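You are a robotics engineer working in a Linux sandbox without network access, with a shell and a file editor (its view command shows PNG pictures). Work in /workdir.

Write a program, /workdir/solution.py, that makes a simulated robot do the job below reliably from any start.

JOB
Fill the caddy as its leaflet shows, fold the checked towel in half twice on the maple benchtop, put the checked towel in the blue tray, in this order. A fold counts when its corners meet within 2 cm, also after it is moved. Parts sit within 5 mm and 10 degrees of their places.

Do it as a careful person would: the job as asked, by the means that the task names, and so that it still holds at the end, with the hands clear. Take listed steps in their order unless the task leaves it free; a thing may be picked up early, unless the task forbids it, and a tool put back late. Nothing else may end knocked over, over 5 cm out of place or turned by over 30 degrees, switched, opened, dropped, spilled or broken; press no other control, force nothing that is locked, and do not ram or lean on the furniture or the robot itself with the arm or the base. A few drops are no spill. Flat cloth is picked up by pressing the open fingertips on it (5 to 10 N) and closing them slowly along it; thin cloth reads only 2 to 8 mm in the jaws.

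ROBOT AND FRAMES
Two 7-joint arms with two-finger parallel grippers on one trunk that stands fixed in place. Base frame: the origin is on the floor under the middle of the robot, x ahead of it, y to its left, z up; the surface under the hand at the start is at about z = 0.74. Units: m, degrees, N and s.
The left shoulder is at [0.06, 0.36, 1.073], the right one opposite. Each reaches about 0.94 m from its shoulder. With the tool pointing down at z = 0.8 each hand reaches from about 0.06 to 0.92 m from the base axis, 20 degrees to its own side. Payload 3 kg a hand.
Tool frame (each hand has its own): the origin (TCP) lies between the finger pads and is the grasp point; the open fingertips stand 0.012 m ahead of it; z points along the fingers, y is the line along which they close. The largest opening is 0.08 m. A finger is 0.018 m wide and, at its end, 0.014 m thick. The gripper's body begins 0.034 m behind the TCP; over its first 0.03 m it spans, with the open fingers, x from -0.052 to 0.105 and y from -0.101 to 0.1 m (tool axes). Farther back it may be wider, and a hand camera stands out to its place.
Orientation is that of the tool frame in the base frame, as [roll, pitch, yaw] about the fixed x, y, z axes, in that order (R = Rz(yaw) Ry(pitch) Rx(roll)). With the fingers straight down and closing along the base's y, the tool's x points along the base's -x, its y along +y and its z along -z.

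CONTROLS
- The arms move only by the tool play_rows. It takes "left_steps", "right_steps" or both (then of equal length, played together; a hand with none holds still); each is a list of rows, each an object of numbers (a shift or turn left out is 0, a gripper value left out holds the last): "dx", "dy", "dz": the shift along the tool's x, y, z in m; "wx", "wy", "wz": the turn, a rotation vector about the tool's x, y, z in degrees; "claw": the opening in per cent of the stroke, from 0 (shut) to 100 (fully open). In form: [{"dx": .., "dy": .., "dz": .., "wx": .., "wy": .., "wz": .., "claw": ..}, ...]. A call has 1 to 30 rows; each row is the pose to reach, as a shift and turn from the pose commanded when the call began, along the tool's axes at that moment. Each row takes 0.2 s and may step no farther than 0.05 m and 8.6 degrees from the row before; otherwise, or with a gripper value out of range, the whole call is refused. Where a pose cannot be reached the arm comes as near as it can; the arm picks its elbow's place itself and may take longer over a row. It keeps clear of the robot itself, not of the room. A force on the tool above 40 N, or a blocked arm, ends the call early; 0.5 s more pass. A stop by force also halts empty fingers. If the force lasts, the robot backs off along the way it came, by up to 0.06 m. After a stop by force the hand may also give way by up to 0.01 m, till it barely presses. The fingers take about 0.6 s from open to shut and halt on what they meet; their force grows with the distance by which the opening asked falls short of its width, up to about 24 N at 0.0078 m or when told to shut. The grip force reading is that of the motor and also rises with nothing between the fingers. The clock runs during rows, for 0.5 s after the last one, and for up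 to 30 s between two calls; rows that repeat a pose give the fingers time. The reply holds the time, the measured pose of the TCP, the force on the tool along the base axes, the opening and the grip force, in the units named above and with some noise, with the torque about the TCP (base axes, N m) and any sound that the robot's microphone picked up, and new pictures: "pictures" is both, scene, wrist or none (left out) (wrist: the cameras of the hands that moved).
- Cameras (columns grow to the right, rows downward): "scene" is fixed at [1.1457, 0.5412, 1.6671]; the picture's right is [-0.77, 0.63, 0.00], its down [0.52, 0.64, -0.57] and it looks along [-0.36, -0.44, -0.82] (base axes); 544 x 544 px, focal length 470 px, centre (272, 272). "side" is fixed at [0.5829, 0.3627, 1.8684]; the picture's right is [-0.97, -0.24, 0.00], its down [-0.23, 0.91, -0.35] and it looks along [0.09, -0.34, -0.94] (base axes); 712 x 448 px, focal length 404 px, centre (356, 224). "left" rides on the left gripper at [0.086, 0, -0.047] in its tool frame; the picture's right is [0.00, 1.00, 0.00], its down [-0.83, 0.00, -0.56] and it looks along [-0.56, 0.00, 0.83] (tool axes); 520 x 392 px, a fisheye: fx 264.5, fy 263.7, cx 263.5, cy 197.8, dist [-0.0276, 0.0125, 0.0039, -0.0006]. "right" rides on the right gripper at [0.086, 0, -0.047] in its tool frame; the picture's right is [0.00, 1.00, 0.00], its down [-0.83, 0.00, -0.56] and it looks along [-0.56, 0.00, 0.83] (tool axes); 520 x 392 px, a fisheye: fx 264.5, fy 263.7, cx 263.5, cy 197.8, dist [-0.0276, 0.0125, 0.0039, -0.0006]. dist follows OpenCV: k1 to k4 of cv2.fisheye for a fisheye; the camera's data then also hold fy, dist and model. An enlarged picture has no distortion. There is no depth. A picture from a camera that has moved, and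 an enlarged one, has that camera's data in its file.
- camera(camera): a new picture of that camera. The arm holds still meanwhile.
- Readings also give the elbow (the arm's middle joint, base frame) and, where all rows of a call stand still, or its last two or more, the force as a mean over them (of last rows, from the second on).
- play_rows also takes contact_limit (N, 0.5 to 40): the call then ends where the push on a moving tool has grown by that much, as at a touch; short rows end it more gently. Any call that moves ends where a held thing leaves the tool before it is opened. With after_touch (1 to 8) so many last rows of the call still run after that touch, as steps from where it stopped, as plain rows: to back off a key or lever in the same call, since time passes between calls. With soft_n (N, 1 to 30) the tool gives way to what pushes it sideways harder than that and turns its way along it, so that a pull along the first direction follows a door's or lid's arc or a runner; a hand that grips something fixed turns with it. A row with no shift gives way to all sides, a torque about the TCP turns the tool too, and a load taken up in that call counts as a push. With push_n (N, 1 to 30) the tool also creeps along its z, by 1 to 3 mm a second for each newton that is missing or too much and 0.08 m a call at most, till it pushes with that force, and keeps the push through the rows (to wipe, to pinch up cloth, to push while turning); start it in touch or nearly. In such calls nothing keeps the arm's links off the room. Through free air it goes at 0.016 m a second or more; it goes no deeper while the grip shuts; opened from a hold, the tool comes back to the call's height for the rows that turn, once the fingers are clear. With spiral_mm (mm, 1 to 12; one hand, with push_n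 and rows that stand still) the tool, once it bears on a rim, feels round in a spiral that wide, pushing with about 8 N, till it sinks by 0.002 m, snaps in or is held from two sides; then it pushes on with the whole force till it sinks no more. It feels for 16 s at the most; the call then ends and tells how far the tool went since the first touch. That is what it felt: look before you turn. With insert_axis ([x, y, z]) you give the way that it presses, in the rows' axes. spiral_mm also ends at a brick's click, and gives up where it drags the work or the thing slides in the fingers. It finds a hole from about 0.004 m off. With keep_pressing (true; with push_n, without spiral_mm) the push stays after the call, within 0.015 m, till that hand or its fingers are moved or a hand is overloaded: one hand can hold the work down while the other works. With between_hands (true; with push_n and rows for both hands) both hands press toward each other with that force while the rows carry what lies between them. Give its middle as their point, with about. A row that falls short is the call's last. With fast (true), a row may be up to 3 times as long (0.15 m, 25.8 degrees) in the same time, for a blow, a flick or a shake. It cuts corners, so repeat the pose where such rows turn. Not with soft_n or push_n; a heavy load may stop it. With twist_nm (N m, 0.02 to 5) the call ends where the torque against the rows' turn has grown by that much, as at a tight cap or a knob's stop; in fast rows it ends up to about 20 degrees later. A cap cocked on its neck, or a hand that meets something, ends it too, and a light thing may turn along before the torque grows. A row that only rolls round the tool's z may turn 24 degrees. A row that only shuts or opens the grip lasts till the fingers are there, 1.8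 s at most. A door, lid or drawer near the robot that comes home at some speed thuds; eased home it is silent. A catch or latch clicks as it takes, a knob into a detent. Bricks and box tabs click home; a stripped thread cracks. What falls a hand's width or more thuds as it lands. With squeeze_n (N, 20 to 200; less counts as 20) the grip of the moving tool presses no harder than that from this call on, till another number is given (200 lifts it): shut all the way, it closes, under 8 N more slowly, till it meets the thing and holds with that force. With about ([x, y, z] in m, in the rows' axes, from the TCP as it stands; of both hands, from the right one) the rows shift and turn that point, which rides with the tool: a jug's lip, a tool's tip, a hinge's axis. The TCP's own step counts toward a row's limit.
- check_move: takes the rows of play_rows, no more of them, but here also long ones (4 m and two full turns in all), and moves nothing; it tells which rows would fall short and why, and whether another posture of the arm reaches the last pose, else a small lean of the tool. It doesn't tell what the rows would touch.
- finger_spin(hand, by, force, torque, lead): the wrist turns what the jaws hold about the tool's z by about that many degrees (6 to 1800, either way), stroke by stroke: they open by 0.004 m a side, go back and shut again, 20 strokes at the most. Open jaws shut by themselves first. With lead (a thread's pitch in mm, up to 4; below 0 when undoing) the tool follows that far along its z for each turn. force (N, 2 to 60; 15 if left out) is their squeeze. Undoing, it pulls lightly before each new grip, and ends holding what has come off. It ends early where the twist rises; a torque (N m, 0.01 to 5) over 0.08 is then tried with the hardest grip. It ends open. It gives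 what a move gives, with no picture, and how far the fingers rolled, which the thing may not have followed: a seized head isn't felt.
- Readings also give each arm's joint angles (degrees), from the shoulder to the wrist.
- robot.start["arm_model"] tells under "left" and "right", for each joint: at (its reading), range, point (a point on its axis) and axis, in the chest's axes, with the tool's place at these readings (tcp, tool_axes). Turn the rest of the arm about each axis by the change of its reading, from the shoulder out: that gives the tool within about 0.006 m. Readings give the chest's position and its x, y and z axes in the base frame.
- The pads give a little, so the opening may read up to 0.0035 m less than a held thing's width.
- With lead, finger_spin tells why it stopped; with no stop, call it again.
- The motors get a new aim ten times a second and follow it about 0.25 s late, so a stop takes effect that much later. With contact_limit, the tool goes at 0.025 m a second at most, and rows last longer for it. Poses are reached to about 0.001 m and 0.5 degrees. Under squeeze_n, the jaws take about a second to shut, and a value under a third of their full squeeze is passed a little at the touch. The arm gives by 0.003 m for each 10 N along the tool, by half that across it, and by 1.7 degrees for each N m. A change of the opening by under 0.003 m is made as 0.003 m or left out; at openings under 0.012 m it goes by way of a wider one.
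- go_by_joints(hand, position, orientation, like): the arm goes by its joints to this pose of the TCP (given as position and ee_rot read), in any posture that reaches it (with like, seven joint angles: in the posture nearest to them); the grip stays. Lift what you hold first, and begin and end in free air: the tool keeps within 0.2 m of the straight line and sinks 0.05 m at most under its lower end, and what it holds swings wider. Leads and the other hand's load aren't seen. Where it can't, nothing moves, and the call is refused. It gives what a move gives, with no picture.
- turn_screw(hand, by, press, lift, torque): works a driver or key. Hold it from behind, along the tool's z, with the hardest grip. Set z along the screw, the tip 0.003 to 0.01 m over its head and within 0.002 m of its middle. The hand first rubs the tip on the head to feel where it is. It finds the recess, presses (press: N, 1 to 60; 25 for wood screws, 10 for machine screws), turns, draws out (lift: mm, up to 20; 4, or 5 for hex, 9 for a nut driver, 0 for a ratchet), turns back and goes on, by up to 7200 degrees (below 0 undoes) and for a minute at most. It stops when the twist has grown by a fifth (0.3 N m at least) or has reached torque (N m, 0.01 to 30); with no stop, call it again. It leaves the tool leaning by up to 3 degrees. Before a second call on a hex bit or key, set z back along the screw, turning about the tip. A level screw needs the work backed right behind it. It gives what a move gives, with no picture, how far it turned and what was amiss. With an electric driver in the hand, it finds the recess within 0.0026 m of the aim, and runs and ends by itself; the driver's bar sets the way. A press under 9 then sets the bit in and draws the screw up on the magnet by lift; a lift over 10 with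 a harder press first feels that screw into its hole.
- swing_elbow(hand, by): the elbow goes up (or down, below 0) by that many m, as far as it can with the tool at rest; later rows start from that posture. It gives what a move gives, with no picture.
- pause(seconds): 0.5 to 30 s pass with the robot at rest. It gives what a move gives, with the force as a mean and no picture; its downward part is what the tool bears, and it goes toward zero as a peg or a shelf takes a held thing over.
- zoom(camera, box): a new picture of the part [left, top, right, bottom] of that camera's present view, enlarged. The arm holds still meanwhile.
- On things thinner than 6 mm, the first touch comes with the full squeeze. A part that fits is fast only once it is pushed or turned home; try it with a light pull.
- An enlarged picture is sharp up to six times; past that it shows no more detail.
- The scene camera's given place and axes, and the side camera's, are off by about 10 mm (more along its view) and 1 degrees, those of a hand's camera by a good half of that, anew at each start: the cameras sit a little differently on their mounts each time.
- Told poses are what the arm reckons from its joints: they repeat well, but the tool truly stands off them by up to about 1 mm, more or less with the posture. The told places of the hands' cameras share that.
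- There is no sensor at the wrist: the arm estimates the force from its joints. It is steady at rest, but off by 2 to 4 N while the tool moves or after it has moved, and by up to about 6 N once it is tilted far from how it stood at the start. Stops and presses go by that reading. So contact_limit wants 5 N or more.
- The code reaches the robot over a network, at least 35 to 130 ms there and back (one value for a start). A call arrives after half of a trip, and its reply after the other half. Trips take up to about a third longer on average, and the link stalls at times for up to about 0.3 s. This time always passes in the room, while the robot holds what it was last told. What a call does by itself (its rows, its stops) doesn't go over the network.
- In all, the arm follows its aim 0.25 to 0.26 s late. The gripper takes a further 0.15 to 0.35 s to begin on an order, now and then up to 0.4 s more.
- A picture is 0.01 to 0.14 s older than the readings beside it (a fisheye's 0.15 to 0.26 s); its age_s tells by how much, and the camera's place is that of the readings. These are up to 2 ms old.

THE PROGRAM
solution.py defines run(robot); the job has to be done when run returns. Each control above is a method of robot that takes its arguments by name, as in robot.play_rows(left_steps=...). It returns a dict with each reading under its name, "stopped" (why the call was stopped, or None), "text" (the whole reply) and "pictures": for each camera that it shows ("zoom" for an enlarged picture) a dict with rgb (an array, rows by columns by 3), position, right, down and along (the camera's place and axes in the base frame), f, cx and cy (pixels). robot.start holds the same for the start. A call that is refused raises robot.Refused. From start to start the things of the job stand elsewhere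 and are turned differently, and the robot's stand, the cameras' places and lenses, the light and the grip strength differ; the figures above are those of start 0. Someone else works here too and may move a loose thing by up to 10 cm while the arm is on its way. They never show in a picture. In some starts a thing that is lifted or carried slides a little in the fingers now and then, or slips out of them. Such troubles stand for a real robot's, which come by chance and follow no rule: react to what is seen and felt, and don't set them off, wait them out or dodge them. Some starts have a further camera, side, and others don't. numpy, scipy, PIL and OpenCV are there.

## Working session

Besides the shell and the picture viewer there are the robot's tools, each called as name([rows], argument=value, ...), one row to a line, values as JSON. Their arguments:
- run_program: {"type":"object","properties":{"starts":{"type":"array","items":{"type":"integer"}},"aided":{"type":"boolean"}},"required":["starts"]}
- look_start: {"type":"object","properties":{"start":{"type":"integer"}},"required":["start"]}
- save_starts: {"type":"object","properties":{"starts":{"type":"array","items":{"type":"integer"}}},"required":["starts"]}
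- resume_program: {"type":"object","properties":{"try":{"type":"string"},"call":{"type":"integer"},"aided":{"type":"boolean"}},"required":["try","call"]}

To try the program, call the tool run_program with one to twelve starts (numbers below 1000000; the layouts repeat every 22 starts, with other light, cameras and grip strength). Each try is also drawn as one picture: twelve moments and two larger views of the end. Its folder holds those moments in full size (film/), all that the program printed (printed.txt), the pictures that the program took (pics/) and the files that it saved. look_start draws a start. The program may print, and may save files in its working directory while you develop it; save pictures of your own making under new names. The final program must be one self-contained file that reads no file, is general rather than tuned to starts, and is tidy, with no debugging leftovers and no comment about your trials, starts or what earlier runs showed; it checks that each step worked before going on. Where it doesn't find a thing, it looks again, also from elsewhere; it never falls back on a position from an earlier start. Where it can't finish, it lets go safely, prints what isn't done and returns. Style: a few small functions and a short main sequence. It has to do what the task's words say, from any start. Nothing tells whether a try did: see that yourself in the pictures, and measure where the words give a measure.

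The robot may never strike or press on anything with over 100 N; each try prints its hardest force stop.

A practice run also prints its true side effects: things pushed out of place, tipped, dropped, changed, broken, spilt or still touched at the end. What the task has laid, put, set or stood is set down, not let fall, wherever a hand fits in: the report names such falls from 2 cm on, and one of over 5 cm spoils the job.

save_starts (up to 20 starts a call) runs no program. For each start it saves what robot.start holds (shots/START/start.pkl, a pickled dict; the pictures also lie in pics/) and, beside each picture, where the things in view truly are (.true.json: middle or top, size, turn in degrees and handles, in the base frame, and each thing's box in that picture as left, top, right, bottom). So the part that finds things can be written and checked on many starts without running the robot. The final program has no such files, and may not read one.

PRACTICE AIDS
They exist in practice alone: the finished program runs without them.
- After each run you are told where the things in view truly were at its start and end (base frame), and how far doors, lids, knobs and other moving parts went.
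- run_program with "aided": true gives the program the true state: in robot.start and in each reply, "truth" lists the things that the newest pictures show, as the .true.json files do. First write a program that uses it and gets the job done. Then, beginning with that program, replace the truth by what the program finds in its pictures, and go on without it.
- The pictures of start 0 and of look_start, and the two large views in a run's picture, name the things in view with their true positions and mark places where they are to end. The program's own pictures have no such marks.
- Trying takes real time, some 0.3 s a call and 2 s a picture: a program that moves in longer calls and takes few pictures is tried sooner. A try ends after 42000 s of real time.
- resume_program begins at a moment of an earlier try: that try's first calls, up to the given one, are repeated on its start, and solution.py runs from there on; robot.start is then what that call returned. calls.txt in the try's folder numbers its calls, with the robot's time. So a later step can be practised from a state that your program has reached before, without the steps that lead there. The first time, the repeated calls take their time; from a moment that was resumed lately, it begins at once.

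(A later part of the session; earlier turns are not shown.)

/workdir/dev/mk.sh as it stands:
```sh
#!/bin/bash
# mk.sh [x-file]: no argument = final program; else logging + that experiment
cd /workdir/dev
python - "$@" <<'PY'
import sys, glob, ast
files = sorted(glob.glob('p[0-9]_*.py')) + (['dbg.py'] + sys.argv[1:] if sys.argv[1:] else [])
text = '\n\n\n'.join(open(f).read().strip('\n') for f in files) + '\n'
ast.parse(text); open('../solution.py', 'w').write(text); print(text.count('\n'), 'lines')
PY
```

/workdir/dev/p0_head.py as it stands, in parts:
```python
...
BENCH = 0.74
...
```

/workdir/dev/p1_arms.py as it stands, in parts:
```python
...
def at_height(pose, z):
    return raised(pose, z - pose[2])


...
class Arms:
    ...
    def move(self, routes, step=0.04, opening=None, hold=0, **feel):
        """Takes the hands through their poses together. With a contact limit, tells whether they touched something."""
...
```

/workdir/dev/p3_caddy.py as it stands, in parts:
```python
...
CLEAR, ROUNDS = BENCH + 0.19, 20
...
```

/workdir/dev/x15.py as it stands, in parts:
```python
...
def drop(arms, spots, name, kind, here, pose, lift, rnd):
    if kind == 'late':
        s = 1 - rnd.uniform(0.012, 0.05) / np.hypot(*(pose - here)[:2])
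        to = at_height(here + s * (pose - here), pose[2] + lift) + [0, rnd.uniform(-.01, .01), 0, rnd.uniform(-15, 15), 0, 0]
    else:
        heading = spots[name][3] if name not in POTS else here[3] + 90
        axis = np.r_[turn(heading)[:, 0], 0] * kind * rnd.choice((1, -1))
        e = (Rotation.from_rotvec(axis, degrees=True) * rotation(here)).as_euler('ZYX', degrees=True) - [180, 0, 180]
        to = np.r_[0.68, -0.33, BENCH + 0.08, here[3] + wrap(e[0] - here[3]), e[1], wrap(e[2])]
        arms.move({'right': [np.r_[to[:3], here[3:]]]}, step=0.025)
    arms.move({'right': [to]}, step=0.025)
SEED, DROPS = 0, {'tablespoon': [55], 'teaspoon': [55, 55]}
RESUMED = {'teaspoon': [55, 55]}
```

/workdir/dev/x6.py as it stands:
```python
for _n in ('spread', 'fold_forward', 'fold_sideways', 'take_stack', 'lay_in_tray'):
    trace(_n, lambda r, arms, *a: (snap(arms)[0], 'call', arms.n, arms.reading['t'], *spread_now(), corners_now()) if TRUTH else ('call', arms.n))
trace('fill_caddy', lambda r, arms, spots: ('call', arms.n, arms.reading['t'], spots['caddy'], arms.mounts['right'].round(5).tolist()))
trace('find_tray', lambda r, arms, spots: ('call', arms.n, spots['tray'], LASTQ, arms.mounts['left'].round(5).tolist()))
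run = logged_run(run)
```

```bash
cd /workdir; grep -E 'STATE|DROP|!!|spoon|lower |left the' runs/086_start2216/note.txt | grep -v "^[0-9].*force" | cut -c1-190
```

```text
   locate tablespoon True [ 0.586 -0.206  0.    -5.694  0.     0.   ] 0.52 err [0.9, -1.5, 0.0] -4.7 180
   locate teaspoon True [  0.589  -0.128   0.    287.875   0.      0.   ] 0.78 err [1.9, -0.3, 0.0] -0.1 0
   locate tablespoon True [  0.587  -0.204   0.02  268.618 180.     90.   ] 0.79 err [1.5, 0.2, 0.0] -90.4 180
   locate teaspoon True [  0.589  -0.128   0.    287.862   0.      0.   ] 0.79 err [1.9, -0.1, 0.0] -0.1 0
   STATE tablespoon [  0.587  -0.204   0.02  268.618 180.     90.   ] ([0.585, -0.204, 0.75], -1.0, 180)
   plan_move tablespoon [ 0.559 -0.203  0.761 88.618 32.     0.   ] [  0.65   -0.26    0.762  90.    -45.      0.   ]
   confirm tablespoon 0.87 [-0.7  0.2  0.   1.1] err [0.8, 0.4, 0.0] -89.3 180
   confirm tablespoon 0.91 [0.6 0.6 0.  0.1] err [1.4, 1.0, 0.0] -89.2 180
   lower -0.5 0.051
   lower 13.0 0.0365
   locate tablespoon True [  0.68   -0.26    0.013 266.853  90.     80.763] 0.85 err [1.2, -0.0, -0.8] -90.1 90
   locate teaspoon True [  0.589  -0.128   0.    287.906   0.      0.   ] 0.8 err [1.6, 0.3, 0.0] -0.1 0
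   STATE tablespoon [  0.68   -0.26    0.013 266.853  90.     80.763] ([0.678, -0.27, 0.754], -3.0, 90)
   plan_move tablespoon [ 0.653 -0.264  0.766 86.853 15.     0.   ] [  0.68   -0.29    0.762  90.    -45.      0.   ]
   confirm tablespoon 0.88 [-0.4  0.4  0.  -0.1] err [0.8, 0.4, -0.8] -90.3 90
   confirm tablespoon 0.88 [-0.5  0.4  0.  -0.3] err [0.2, 0.8, -0.8] -90.6 90
   lower 0.1 0.051
   lower 5.8 0.036
   locate tablespoon True [  0.705  -0.307   0.    338.631   0.      0.   ] 0.89 err [0.4, 0.5, 0.0] 0.6 0
   locate teaspoon True [  0.588  -0.128   0.    288.197   0.      0.   ] 0.79 err [1.4, 0.4, 0.0] 0.2 0
   STATE tablespoon [  0.705  -0.307   0.    338.631   0.      0.   ] ([0.705, -0.307, 0.75], -22.0, 0)
   plan_move tablespoon [ 0.678 -0.297  0.765 12.631 14.    -8.   ] [  0.793  -0.247   0.771 -40.775  14.     -8.   ]
   confirm tablespoon 0.87 [ 0.1 -0.3  0.  -0.7] err [0.5, 0.1, 0.0] -0.0 0
   confirm tablespoon 0.97 [ 0.6  0.2  0.  -0.2] err [1.1, 0.3, 0.0] -0.3 0
   lower -0.2 0.0519
   lower 5.9 0.0365
   confirm tablespoon 0.7 [ 1.1  1.4  0.  -1.7] err [0.5, 0.2, 0.0] -0.5 0
   STATE teaspoon [  0.588  -0.128   0.    288.197   0.      0.   ] ([0.587, -0.128, 0.748], -72.0, 0)
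   plan_move teaspoon [  0.594  -0.144   0.76  -71.803   0.    -10.   ] [  0.84   -0.414   0.766 -74.854   0.    -10.   ]
   confirm teaspoon 0.94 [-0.   0.1  0.  -0.1] err [1.3, 0.5, 0.0] 0.1 0
   confirm teaspoon 0.97 [-0.3 -0.7  0.  -0.3] err [1.1, -0.1, 0.0] -0.2 0
   lower 0.4 0.0284
   DROP teaspoon 55 [  0.68   -0.33    0.821 -71.928  -0.     45.   ]
   locate tablespoon True [  0.804  -0.274   0.006 282.569   0.      0.   ] 0.68 err [0.9, 0.1, 0.0] -1.4 0
   locate teaspoon True [  0.684  -0.355   0.    295.402   0.      0.   ] 0.81 err [1.4, 0.5, 0.0] 0.4 0
   STATE teaspoon [  0.684  -0.355   0.    295.402   0.      0.   ] ([0.683, -0.356, 0.748], -65.0, 0)
   plan_move teaspoon [  0.692  -0.371   0.76  -64.598   0.    -10.   ] [  0.84   -0.413   0.766 -75.15    0.    -10.   ]
   confirm teaspoon 0.86 [-0.1 -0.1  0.   0.1] err [1.3, 0.4, 0.0] 0.5 0
   confirm teaspoon 0.94 [-0.1 -0.3  0.  -0.4] err [1.2, 0.1, 0.0] 0.2 0
   lower 0.2 0.0278
   DROP teaspoon 55 [  0.68  -0.33   0.82 -64.47   0.    45.  ]
   locate tablespoon True [  0.804  -0.274   0.006 282.697   0.      0.   ] 0.63 err [0.5, 0.0, 0.0] -1.3 0
   locate teaspoon True [  0.678  -0.344   0.    271.588   0.      0.   ] 0.82 err [0.3, 0.4, 0.0] -0.4 0
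   STATE teaspoon [  0.678  -0.344   0.    271.588   0.      0.   ] ([0.678, -0.344, 0.748], -88.0, 0)
   plan_move teaspoon [  0.679  -0.361   0.76  -88.412   0.    -10.   ] [  0.84   -0.412   0.766 -75.119   0.    -10.   ]
   confirm teaspoon 0.89 [ 0.1 -0.6  0.   0.3] err [0.4, -0.3, 0.0] -0.1 0
   confirm teaspoon 0.97 [ 0.1 -0.2  0.  -0.1] err [0.5, -0.5, 0.0] -0.2 0
   lower 0.5 0.0284
   lower 6.9 0.0113
   confirm teaspoon 0.71 [1.5 0.5 0.  0.5] err [1.4, -0.1, 0.0] -0.4 0
   locate tablespoon True [  0.803  -0.274   0.006 282.948   0.      0.   ] 0.64 err [0.4, -0.2, 0.0] -1.1 0
   locate teaspoon True [  0.837  -0.397   0.006 283.471   0.      0.   ] 0.6 err [0.7, -0.9, 0.0] -2.5 0
```

```bash
cd /workdir/dev; python - <<'E'
s=open('x15.py').read()
s=s.replace("    else:\n        heading =","""    elif kind == 'high':
        arms.move({'right': [at_height(here, BENCH + 0.15), [0.66, -0.33, BENCH + 0.15, 90, 0, 0]]})
        to = np.array([0.66, -0.33, BENCH + 0.105, 90, rnd.uniform(-25, 25), rnd.uniform(68, 80)])
    else:
        heading =""")
s=s.replace("SEED, DROPS = 0, {'tablespoon': [55], 'teaspoon': [55, 55]}","SEED, DROPS, ROUNDS = 0, {'tablespoon': ['late', 'high', 'late'], 'teaspoon': ['late', 'high', 'high', 'late']}, 24")
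open('x15.py','w').write(s)
E
./mk.sh x15.py x6.py
```

```text
1187 lines
```

run_program(starts=[1,2,4,5,7,8,9,10], aided=true)

```text
start 1: the program ran to its end; ended at 1470 s after 480 calls; force stops 0; side effects: none; picture: runs/087_start1/film.png
truly, at the start (base frame, m): seasoning caddy middle [0.838, -0.261, 0.753], turned -85.0 degrees; wholegrain mustard pot middle [0.705, -0.28, 0.778], turned -72.0 degrees; cayenne tin middle [0.695, -0.071, 0.779], turned -66.0 degrees; cornstarch shaker middle [0.713, -0.38, 0.783], turned -80.0 degrees; small salt shaker middle [0.694, -0.204, 0.774], turned -77.0 degrees; tablespoon scoop middle [0.626, -0.34, 0.75], turned -76.0 degrees; teaspoon scoop middle [0.616, -0.163, 0.748], turned -85.0 degrees; checked towel middle [0.767, 0.066, 0.745], its own corners [[0.588, 0.21, 0.744], [0.809, 0.107, 0.763], [0.916, -0.11, 0.741], [0.9, 0.207, 0.741]], 65% lying open; maple benchtop top [0.93, 0.0, 0.74], turned -90.0 degrees; linen tray top [0.862, 0.413, 0.744], turned -119.0 degrees
truly, at the end (base frame, m): seasoning caddy middle [0.838, -0.261, 0.753], turned -85.0 degrees; wholegrain mustard pot middle [0.86, -0.169, 0.784], turned -67.0 degrees; cayenne tin middle [0.865, -0.233, 0.785], turned 95.0 degrees; cornstarch shaker middle [0.872, -0.295, 0.789], turned -83.0 degrees; small salt shaker middle [0.877, -0.358, 0.78], turned -81.0 degrees; tablespoon scoop middle [0.751, -0.231, 0.755], turned -90.0 degrees; teaspoon scoop middle [0.616, -0.163, 0.748], turned -85.0 degrees; checked towel middle [0.767, 0.066, 0.745], its own corners [[0.588, 0.21, 0.744], [0.809, 0.107, 0.763], [0.916, -0.11, 0.741], [0.9, 0.207, 0.741]], 65% lying open; maple benchtop top [0.93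, 0.0, 0.74], turned -90.0 degrees; linen tray top [0.862, 0.413, 0.744], turned -119.0 degrees; seasoning leaflet middle [1.153, -0.279, 0.873], turned -75.0 degrees
Looking again: harness drop.
Looking again: the tablespoon is not where it should be.
Looking again: the tablespoon is not where it should be.
Looking again: the tablespoon is not where it should be.
Looking again: the tablespoon is not where it should be.
Looking again: the tablespoon is not where it should be.
Looking again: the tablespoon is not where it should be.
Looking again: the tablespoon is not where it should be.
Looking again: the tablespoon is not where it should be.
Looking again: the tablespoon is not where it should be.
Looking again: the tablespoon is not where it should be.
Looking again: something is in the way to the tablespoon.
Looking again: the tablespoon is not where it should be.
Looking again: the tablespoon is not where it should be.
Looking again: the tablespoon is not where it should be.
Looking again: something is in the way to the tablespoon.
Looking again: the tablespoon is not where it should be.
Looking again: the tablespoon is not where it should be.
Looking again: the tablespoon is not where it should be.
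Looking again: the tablespoon is not where it should be.
Looking again: the tablespoon is not where it should be.
Looking again: the tablespoon is not where it should be.
Looking again: the tablespoon is not where it should be.
Looking again: the tablespoon is not where it should be.
FAILED not in the caddy: tablespoon, teaspoon
real 2068 sim 1469.9

start 2: the program ran to its end; ended at 1481 s after 569 calls; force stops 0; side effects: none; picture: runs/087_start2/film.png
truly, at the start (base frame, m): seasoning caddy middle [0.846, -0.319, 0.753], turned -87.0 degrees; wholegrain mustard pot middle [0.698, -0.28, 0.778], turned -85.0 degrees; cayenne tin middle [0.778, -0.135, 0.779], turned -55.0 degrees; cornstarch shaker middle [0.716, -0.409, 0.783], turned -77.0 degrees; small salt shaker middle [0.7, -0.209, 0.774], turned -97.0 degrees; tablespoon scoop middle [0.637, -0.378, 0.75], turned -100.0 degrees; teaspoon scoop middle [0.608, -0.05, 0.748], turned -96.0 degrees; checked towel middle [0.767, 0.066, 0.745], its own corners [[0.588, 0.21, 0.744], [0.809, 0.107, 0.763], [0.916, -0.11, 0.741], [0.9, 0.207, 0.741]], 65% lying open; maple benchtop top [0.93, 0.0, 0.74], turned -90.0 degrees; linen tray top [0.789, 0.417, 0.744], turned -80.0 degrees
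truly, at the end (base frame, m): seasoning caddy middle [0.847, -0.319, 0.753], turned -87.0 degrees; wholegrain mustard pot middle [0.873, -0.228, 0.784], turned -82.0 degrees; cayenne tin middle [0.875, -0.292, 0.785], turned 93.0 degrees; cornstarch shaker middle [0.879, -0.355, 0.789], turned -74.0 degrees; small salt shaker middle [0.881, -0.418, 0.78], turned -94.0 degrees; tablespoon scoop middle [0.805, -0.257, 0.756], turned -88.0 degrees; teaspoon scoop middle [0.789, -0.384, 0.76], turned -74.0 degrees; checked towel middle [0.767, 0.066, 0.745], its own corners [[0.588, 0.21, 0.744], [0.809, 0.107, 0.763], [0.916, -0.11, 0.741], [0.9, 0.207, 0.741]], 65% lying open; maple benchtop top [0.93, 0.0, 0.74], turned -90.0 degrees; linen tray top [0.789, 0.417, 0.744], turned -80.0 degrees; seasoning leaflet middle [1.088, -0.318, 0.873], turned -86.0 degrees; blue tray middle [0.789, 0.417, 0.75], turned -80.0 degrees
Looking again: harness drop.
Looking again: harness drop.
Looking again: something has slipped out of the jaws.
Looking again: something is in the way to the teaspoon.
Looking again: something is in the way to the teaspoon.
Looking again: harness drop.
Looking again: harness drop.
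Looking again: something has slipped out of the jaws.
Looking again: harness drop.
Looking again: something is in the way to the teaspoon.
Looking again: something is in the way to the teaspoon.
Looking again: something is in the way to the teaspoon.
Looking again: something is in the way to the teaspoon.
Looking again: something is in the way to the teaspoon.
Looking again: something is in the way to the teaspoon.
Looking again: something is in the way to the teaspoon.
Looking again: something is in the way to the teaspoon.
Looking again: something is in the way to the teaspoon.
Looking again: something is in the way to the teaspoon.
Looking again: something is in the way to the teaspoon.
FAILED not in the caddy: teaspoon
real 1894 sim 1480.6

start 4: the program ran to its end; ended at 1556 s after 587 calls; force stops 0; side effects: none; picture: runs/087_start4/film.png
truly, at the start (base frame, m): seasoning caddy middle [0.836, -0.271, 0.753], turned -96.0 degrees; wholegrain mustard pot middle [0.702, -0.275, 0.778], turned -77.0 degrees; cayenne tin middle [0.716, -0.082, 0.779], turned -62.0 degrees; cornstarch shaker middle [0.694, -0.387, 0.783], turned -89.0 degrees; small salt shaker middle [0.63, -0.093, 0.774], turned -111.0 degrees; tablespoon scoop middle [0.604, -0.325, 0.75], turned -93.0 degrees; teaspoon scoop middle [0.629, -0.172, 0.748], turned -95.0 degrees; checked towel middle [0.767, 0.066, 0.745], its own corners [[0.588, 0.21, 0.744], [0.809, 0.107, 0.763], [0.916, -0.11, 0.741], [0.9, 0.207, 0.741]], 65% lying open; maple benchtop top [0.93, 0.0, 0.74], turned -90.0 degrees; linen tray top [0.745, 0.35, 0.744], turned -94.0 degrees; blue tray middle [0.745, 0.35, 0.75], turned -94.0 degrees
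truly, at the end (base frame, m): seasoning caddy middle [0.838, -0.27, 0.753], turned -97.0 degrees; wholegrain mustard pot middle [0.878, -0.184, 0.784], turned -93.0 degrees; cayenne tin middle [0.869, -0.249, 0.785], turned 83.0 degrees; cornstarch shaker middle [0.862, -0.311, 0.789], turned -85.0 degrees; small salt shaker middle [0.856, -0.373, 0.78], turned -108.0 degrees; tablespoon scoop middle [0.805, -0.203, 0.756], turned -97.0 degrees; teaspoon scoop middle [0.738, -0.342, 0.75], turned -117.0 degrees; checked towel middle [0.767, 0.066, 0.745], its own corners [[0.588, 0.21, 0.744], [0.809, 0.107, 0.763], [0.916, -0.11, 0.741], [0.9, 0.207, 0.741]], 65% lying open; maple benchtop top [0.93, 0.0, 0.74], turned -90.0 degrees; linen tray top [0.745, 0.35, 0.744], turned -94.0 degrees; blue tray middle [0.745, 0.35, 0.75], turned -94.0 degrees; seasoning leaflet middle [1.173, -0.175, 0.873], turned -86.0 degrees
Looking again: something has slipped out of the jaws.
Looking again: harness drop.
Looking again: harness drop.
Looking again: harness drop.
Looking again: harness drop.
Looking again: something has slipped out of the jaws.
Looking again: harness drop.
Looking again: something has slipped out of the jaws.
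Looking again: harness drop.
Looking again: something is in the way to the teaspoon.
Looking again: something is in the way to the teaspoon.
Looking again: something is in the way to the teaspoon.
Looking again: something is in the way to the teaspoon.
Looking again: something is in the way to the teaspoon.
Looking again: something is in the way to the teaspoon.
Looking again: something is in the way to the teaspoon.
Looking again: something is in the way to the teaspoon.
Looking again: something is in the way to the teaspoon.
FAILED not in the caddy: teaspoon
real 1939 sim 1556.3

start 5: the program ran to its end; ended at 1436 s after 505 calls; force stops 0; side effects: none; picture: runs/087_start5/film.png
truly, at the start (base frame, m): seasoning caddy middle [0.848, -0.282, 0.753], turned -81.0 degrees; wholegrain mustard pot middle [0.704, -0.285, 0.778], turned -104.0 degrees; cayenne tin middle [0.664, -0.042, 0.779], turned -100.0 degrees; cornstarch shaker middle [0.664, -0.399, 0.783], turned -84.0 degrees; small salt shaker middle [0.723, -0.211, 0.774], turned -81.0 degrees; tablespoon scoop middle [0.582, -0.285, 0.75], turned -104.0 degrees; teaspoon scoop middle [0.651, -0.176, 0.748], turned -73.0 degrees; checked towel middle [0.767, 0.067, 0.745], its own corners [[0.588, 0.21, 0.744], [0.809, 0.107, 0.763], [0.916, -0.11, 0.741], [0.9, 0.208, 0.741]], 65% lying open; maple benchtop top [0.93, 0.0, 0.74], turned -90.0 degrees; linen tray top [0.749, 0.403, 0.744], turned -82.0 degrees; blue tray middle [0.749, 0.403, 0.75], turned -82.0 degrees
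truly, at the end (base frame, m): seasoning caddy middle [0.848, -0.282, 0.753], turned -81.0 degrees; wholegrain mustard pot middle [0.863, -0.188, 0.784], turned -86.0 degrees; cayenne tin middle [0.873, -0.251, 0.785], turned 100.0 degrees; cornstarch shaker middle [0.884, -0.312, 0.789], turned -83.0 degrees; small salt shaker middle [0.893, -0.376, 0.78], turned -81.0 degrees; tablespoon scoop middle [0.771, -0.249, 0.762], turned -97.0 degrees; teaspoon scoop middle [0.651, -0.176, 0.748], turned -73.0 degrees; checked towel middle [0.767, 0.067, 0.745], its own corners [[0.588, 0.21, 0.744], [0.809, 0.107, 0.763], [0.916, -0.11, 0.741], [0.9, 0.208, 0.741]], 65% lying open; maple benchtop top [0.93, 0.0, 0.74], turned -90.0 degrees; linen tray top [0.749, 0.403, 0.744], turned -82.0 degrees; seasoning leaflet middle [1.12, -0.216, 0.873], turned -83.0 degrees; blue tray middle [0.749, 0.403, 0.75], turned -82.0 degrees
Looking again: the mustard pot is not where it should be.
Looking again: harness drop.
Looking again: harness drop.
Looking again: harness drop.
Looking again: the tablespoon is not where it should be.
Looking again: the tablespoon is not where it should be.
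Looking again: the tablespoon is not where it should be.
Looking again: the tablespoon is not where it should be.
Looking again: the tablespoon is not where it should be.
Looking again: the tablespoon is not where it should be.
Looking again: the tablespoon is not where it should be.
Looking again: the tablespoon is not where it should be.
Looking again: the tablespoon is not where it should be.
Looking again: the tablespoon is not where it should be.
Looking again: the tablespoon is not where it should be.
Looking again: the tablespoon is not where it should be.
Looking again: the tablespoon is not where it should be.
Looking again: the tablespoon is not where it should be.
Looking again: the tablespoon is not where it should be.
Looking again: the tablespoon is not where it should be.
Looking again: the tablespoon is not where it should be.
Looking again: the tablespoon is not where it should be.
FAILED not in the caddy: tablespoon, teaspoon
real 1908 sim 1435.8

start 7: the program ran to its end; ended at 1519 s after 494 calls; force stops 0; side effects: none; picture: runs/087_start7/film.png
truly, at the start (base frame, m): seasoning caddy middle [0.837, -0.329, 0.753], turned -87.0 degrees; wholegrain mustard pot middle [0.716, -0.293, 0.778], turned -95.0 degrees; cayenne tin middle [0.696, -0.191, 0.779], turned -79.0 degrees; cornstarch shaker middle [0.683, -0.403, 0.783], turned -62.0 degrees; small salt shaker middle [0.812, -0.12, 0.774], turned -103.0 degrees; tablespoon scoop middle [0.609, -0.322, 0.75], turned -99.0 degrees; teaspoon scoop middle [0.662, -0.043, 0.748], turned -107.0 degrees; checked towel middle [0.767, 0.066, 0.745], its own corners [[0.588, 0.21, 0.744], [0.809, 0.107, 0.763], [0.916, -0.11, 0.741], [0.9, 0.207, 0.741]], 65%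 lying open; maple benchtop top [0.93, 0.0, 0.74], turned -90.0 degrees; linen tray top [0.757, 0.422, 0.744], turned -62.0 degrees
truly, at the end (base frame, m): seasoning caddy middle [0.838, -0.329, 0.753], turned -87.0 degrees; wholegrain mustard pot middle [0.862, -0.238, 0.784], turned -92.0 degrees; cayenne tin middle [0.867, -0.302, 0.785], turned 93.0 degrees; cornstarch shaker middle [0.871, -0.364, 0.789], turned -59.0 degrees; small salt shaker middle [0.872, -0.427, 0.78], turned -110.0 degrees; tablespoon scoop middle [0.795, -0.267, 0.756], turned -88.0 degrees; teaspoon scoop middle [0.787, -0.383, 0.76], turned -80.0 degrees; checked towel middle [0.767, 0.066, 0.745], its own corners [[0.588, 0.21, 0.744], [0.809, 0.107, 0.763], [0.916, -0.11, 0.741], [0.9, 0.207, 0.741]], 65% lying open; maple benchtop top [0.93, 0.0, 0.74], turned -90.0 degrees; linen tray top [0.757, 0.422, 0.744], turned -62.0 degrees; seasoning leaflet middle [1.103, -0.259, 0.873], turned -73.0 degrees; blue tray middle [0.757, 0.422, 0.75], turned -62.0 degrees
Looking again: the cornstarch shaker is not where it should be.
Looking again: harness drop.
Looking again: harness drop.
Looking again: harness drop.
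Looking again: harness drop.
Looking again: the hand cannot get at the teaspoon.
Looking again: the hand cannot get at the teaspoon.
Looking again: something is in the way to the teaspoon.
Looking again: the hand cannot get at the teaspoon.
Looking again: the hand cannot get at the teaspoon.
Looking again: something is in the way to the teaspoon.
Looking again: something is in the way to the teaspoon.
Looking again: something is in the way to the teaspoon.
Looking again: something is in the way to the teaspoon.
Looking again: the hand cannot get at the teaspoon.
Looking again: something is in the way to the teaspoon.
Looking again: something is in the way to the teaspoon.
Looking again: the hand cannot get at the teaspoon.
Looking again: something is in the way to the teaspoon.
Looking again: something is in the way to the teaspoon.
Looking again: something is in the way to the teaspoon.
Looking again: the hand cannot get at the teaspoon.
Looking again: something is in the way to the teaspoon.
Looking again: something is in the way to the teaspoon.
FAILED not in the caddy: teaspoon
real 2153 sim 1519.4

start 8: the program ran to its end; ended at 1390 s after 541 calls; force stops 0; side effects: none; picture: runs/087_start8/film.png
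truly, at the start (base frame, m): seasoning caddy middle [0.836, -0.345, 0.753], turned -82.0 degrees; wholegrain mustard pot middle [0.785, -0.16, 0.778], turned -90.0 degrees; cayenne tin middle [0.701, -0.166, 0.779], turned -105.0 degrees; cornstarch shaker middle [0.674, -0.402, 0.783], turned -63.0 degrees; small salt shaker middle [0.698, -0.263, 0.774], turned -95.0 degrees; tablespoon scoop middle [0.581, -0.304, 0.75], turned -91.0 degrees; teaspoon scoop middle [0.572, -0.102, 0.748], turned -85.0 degrees; checked towel middle [0.767, 0.066, 0.745], its own corners [[0.588, 0.21, 0.744], [0.809, 0.107, 0.763], [0.916, -0.11, 0.741], [0.9, 0.207, 0.741]], 65% lying open; maple benchtop top [0.93, 0.0, 0.74], turned -90.0 degrees; linen tray top [0.836, 0.436, 0.744], turned -103.0 degrees
truly, at the end (base frame, m): seasoning caddy middle [0.836, -0.345, 0.753], turned -82.0 degrees; wholegrain mustard pot middle [0.854, -0.251, 0.784], turned -92.0 degrees; cayenne tin middle [0.864, -0.316, 0.785], turned 98.0 degrees; cornstarch shaker middle [0.871, -0.378, 0.789], turned -65.0 degrees; small salt shaker middle [0.879, -0.44, 0.78], turned -97.0 degrees; tablespoon scoop middle [0.789, -0.287, 0.756], turned -83.0 degrees; teaspoon scoop middle [0.579, -0.104, 0.748], turned -87.0 degrees; checked towel middle [0.767, 0.066, 0.745], its own corners [[0.588, 0.21, 0.744], [0.809, 0.107, 0.763], [0.916, -0.11, 0.741], [0.9, 0.207, 0.741]], 65% lying open; maple benchtop top [0.93, 0.0, 0.74], turned -90.0 degrees; linen tray top [0.836, 0.436, 0.744], turned -103.0 degrees; blue tray middle [0.836, 0.436, 0.75], turned -103.0 degrees
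Looking again: the mustard pot is not where it should be.
Looking again: something has slipped out of the jaws.
Looking again: harness drop.
Looking again: something has slipped out of the jaws.
Looking again: harness drop.
Looking again: something is in the way to the teaspoon.
Looking again: something is in the way to the teaspoon.
Looking again: something is in the way to the teaspoon.
Looking again: something is in the way to the teaspoon.
Looking again: something is in the way to the teaspoon.
Looking again: something is in the way to the teaspoon.
Looking again: something is in the way to the teaspoon.
Looking again: something is in the way to the teaspoon.
Looking again: something is in the way to the teaspoon.
Looking again: something is in the way to the teaspoon.
Looking again: something is in the way to the teaspoon.
Looking again: something is in the way to the teaspoon.
Looking again: something is in the way to the teaspoon.
Looking again: something is in the way to the teaspoon.
Looking again: something is in the way to the teaspoon.
Looking again: something is in the way to the teaspoon.
Looking again: something is in the way to the teaspoon.
FAILED not in the caddy: teaspoon
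real 1650 sim 1389.7

start 9: the program ran to its end; ended at 1007 s after 393 calls; force stops 0; side effects: none; picture: runs/087_start9/film.png
truly, at the start (base frame, m): seasoning caddy middle [0.839, -0.311, 0.753], turned -91.0 degrees; wholegrain mustard pot middle [0.703, -0.288, 0.778], turned -107.0 degrees; cayenne tin middle [0.693, -0.064, 0.779], turned -76.0 degrees; cornstarch shaker middle [0.709, -0.421, 0.783], turned -102.0 degrees; small salt shaker middle [0.765, -0.127, 0.774], turned -98.0 degrees; tablespoon scoop middle [0.631, -0.287, 0.75], turned -84.0 degrees; teaspoon scoop middle [0.583, -0.082, 0.748], turned -78.0 degrees; checked towel middle [0.767, 0.066, 0.745], its own corners [[0.588, 0.21, 0.744], [0.809, 0.107, 0.763], [0.916, -0.11, 0.741], [0.9, 0.207, 0.741]], 65% lying open; maple benchtop top [0.93, 0.0, 0.74], turned -90.0 degrees; linen tray top [0.739, 0.385, 0.744], turned -112.0 degrees
truly, at the end (base frame, m): seasoning caddy middle [0.84, -0.31, 0.753], turned -92.0 degrees; wholegrain mustard pot middle [0.874, -0.221, 0.784], turned -109.0 degrees; cayenne tin middle [0.871, -0.285, 0.785], turned 88.0 degrees; cornstarch shaker middle [0.869, -0.348, 0.789], turned -105.0 degrees; small salt shaker middle [0.866, -0.411, 0.78], turned -101.0 degrees; tablespoon scoop middle [0.803, -0.246, 0.756], turned -91.0 degrees; teaspoon scoop middle [0.798, -0.373, 0.754], turned -92.0 degrees; checked towel middle [0.767, 0.066, 0.745], its own corners [[0.588, 0.21, 0.744], [0.809, 0.107, 0.763], [0.916, -0.11, 0.741], [0.9, 0.207, 0.741]], 65% lying open; maple benchtop top [0.93, 0.0, 0.74], turned -90.0 degrees; linen tray top [0.739, 0.385, 0.744], turned -112.0 degrees; blue tray middle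 [0.739, 0.385, 0.75], turned -112.0 degrees
Looking again: harness drop.
Looking again: harness drop.
Looking again: harness drop.
Looking again: harness drop.
Looking again: something has slipped out of the jaws.
Looking again: harness drop.
Looking again: something is in the way to the teaspoon.
Looking again: harness drop.
real 1267 sim 1006.8

start 10: the program ran to its end; ended at 1557 s after 572 calls; force stops 0; side effects: none; picture: runs/087_start10/film.png
truly, at the start (base frame, m): seasoning caddy middle [0.854, -0.351, 0.753], turned -99.0 degrees; wholegrain mustard pot middle [0.697, -0.291, 0.778], turned -103.0 degrees; cayenne tin middle [0.721, -0.172, 0.779], turned -51.0 degrees; cornstarch shaker middle [0.711, -0.374, 0.783], turned -102.0 degrees; small salt shaker middle [0.793, -0.12, 0.774], turned -110.0 degrees; tablespoon scoop middle [0.61, -0.28, 0.75], turned -79.0 degrees; teaspoon scoop middle [0.629, -0.079, 0.748], turned -57.0 degrees; checked towel middle [0.767, 0.066, 0.745], its own corners [[0.588, 0.21, 0.744], [0.809, 0.107, 0.763], [0.916, -0.11, 0.741], [0.9, 0.207, 0.741]], 65% lying open; maple benchtop top [0.93, 0.0, 0.74], turned -90.0 degrees; linen tray top [0.713, 0.406, 0.744], turned -87.0 degrees; blue tray middle [0.713, 0.406, 0.75], turned -87.0 degrees
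truly, at the end (base frame, m): seasoning caddy middle [0.854, -0.352, 0.753], turned -99.0 degrees; wholegrain mustard pot middle [0.898, -0.268, 0.784], turned -81.0 degrees; cayenne tin middle [0.886, -0.332, 0.785], turned 81.0 degrees; cornstarch shaker middle [0.879, -0.392, 0.789], turned -101.0 degrees; small salt shaker middle [0.869, -0.455, 0.78], turned -109.0 degrees; tablespoon scoop middle [0.825, -0.281, 0.756], turned -100.0 degrees; teaspoon scoop middle [0.806, -0.407, 0.754], turned -98.0 degrees; checked towel middle [0.767, 0.066, 0.745], its own corners [[0.588, 0.21, 0.744], [0.809, 0.107, 0.763], [0.916, -0.11, 0.741], [0.9, 0.207, 0.741]], 65% lying open; maple benchtop top [0.93, 0.0, 0.74], turned -90.0 degrees; linen tray top [0.713, 0.406, 0.744], turned -87.0 degrees; blue tray middle [0.713, 0.406, 0.75], turned -87.0 degrees; seasoning leaflet middle [1.152, -0.312, 0.873], turned -74.0 degrees
Looking again: the tablespoon is not where it should be.
Looking again: harness drop.
Looking again: the tablespoon is not where it should be.
Looking again: something is in the way to the tablespoon.
Looking again: the tablespoon is not where it should be.
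Looking again: the tablespoon is not where it should be.
Looking again: the tablespoon is not where it should be.
Looking again: something is in the way to the tablespoon.
Looking again: the tablespoon is not where it should be.
Looking again: the tablespoon is not where it should be.
Looking again: the tablespoon is not where it should be.
Looking again: the tablespoon is not where it should be.
Looking again: the tablespoon is not where it should be.
Looking again: harness drop.
Looking again: harness drop.
Looking again: harness drop.
Looking again: harness drop.
Looking again: harness drop.
Looking again: harness drop.
FAILED not in the caddy: teaspoon
real 2070 sim 1557.3
```

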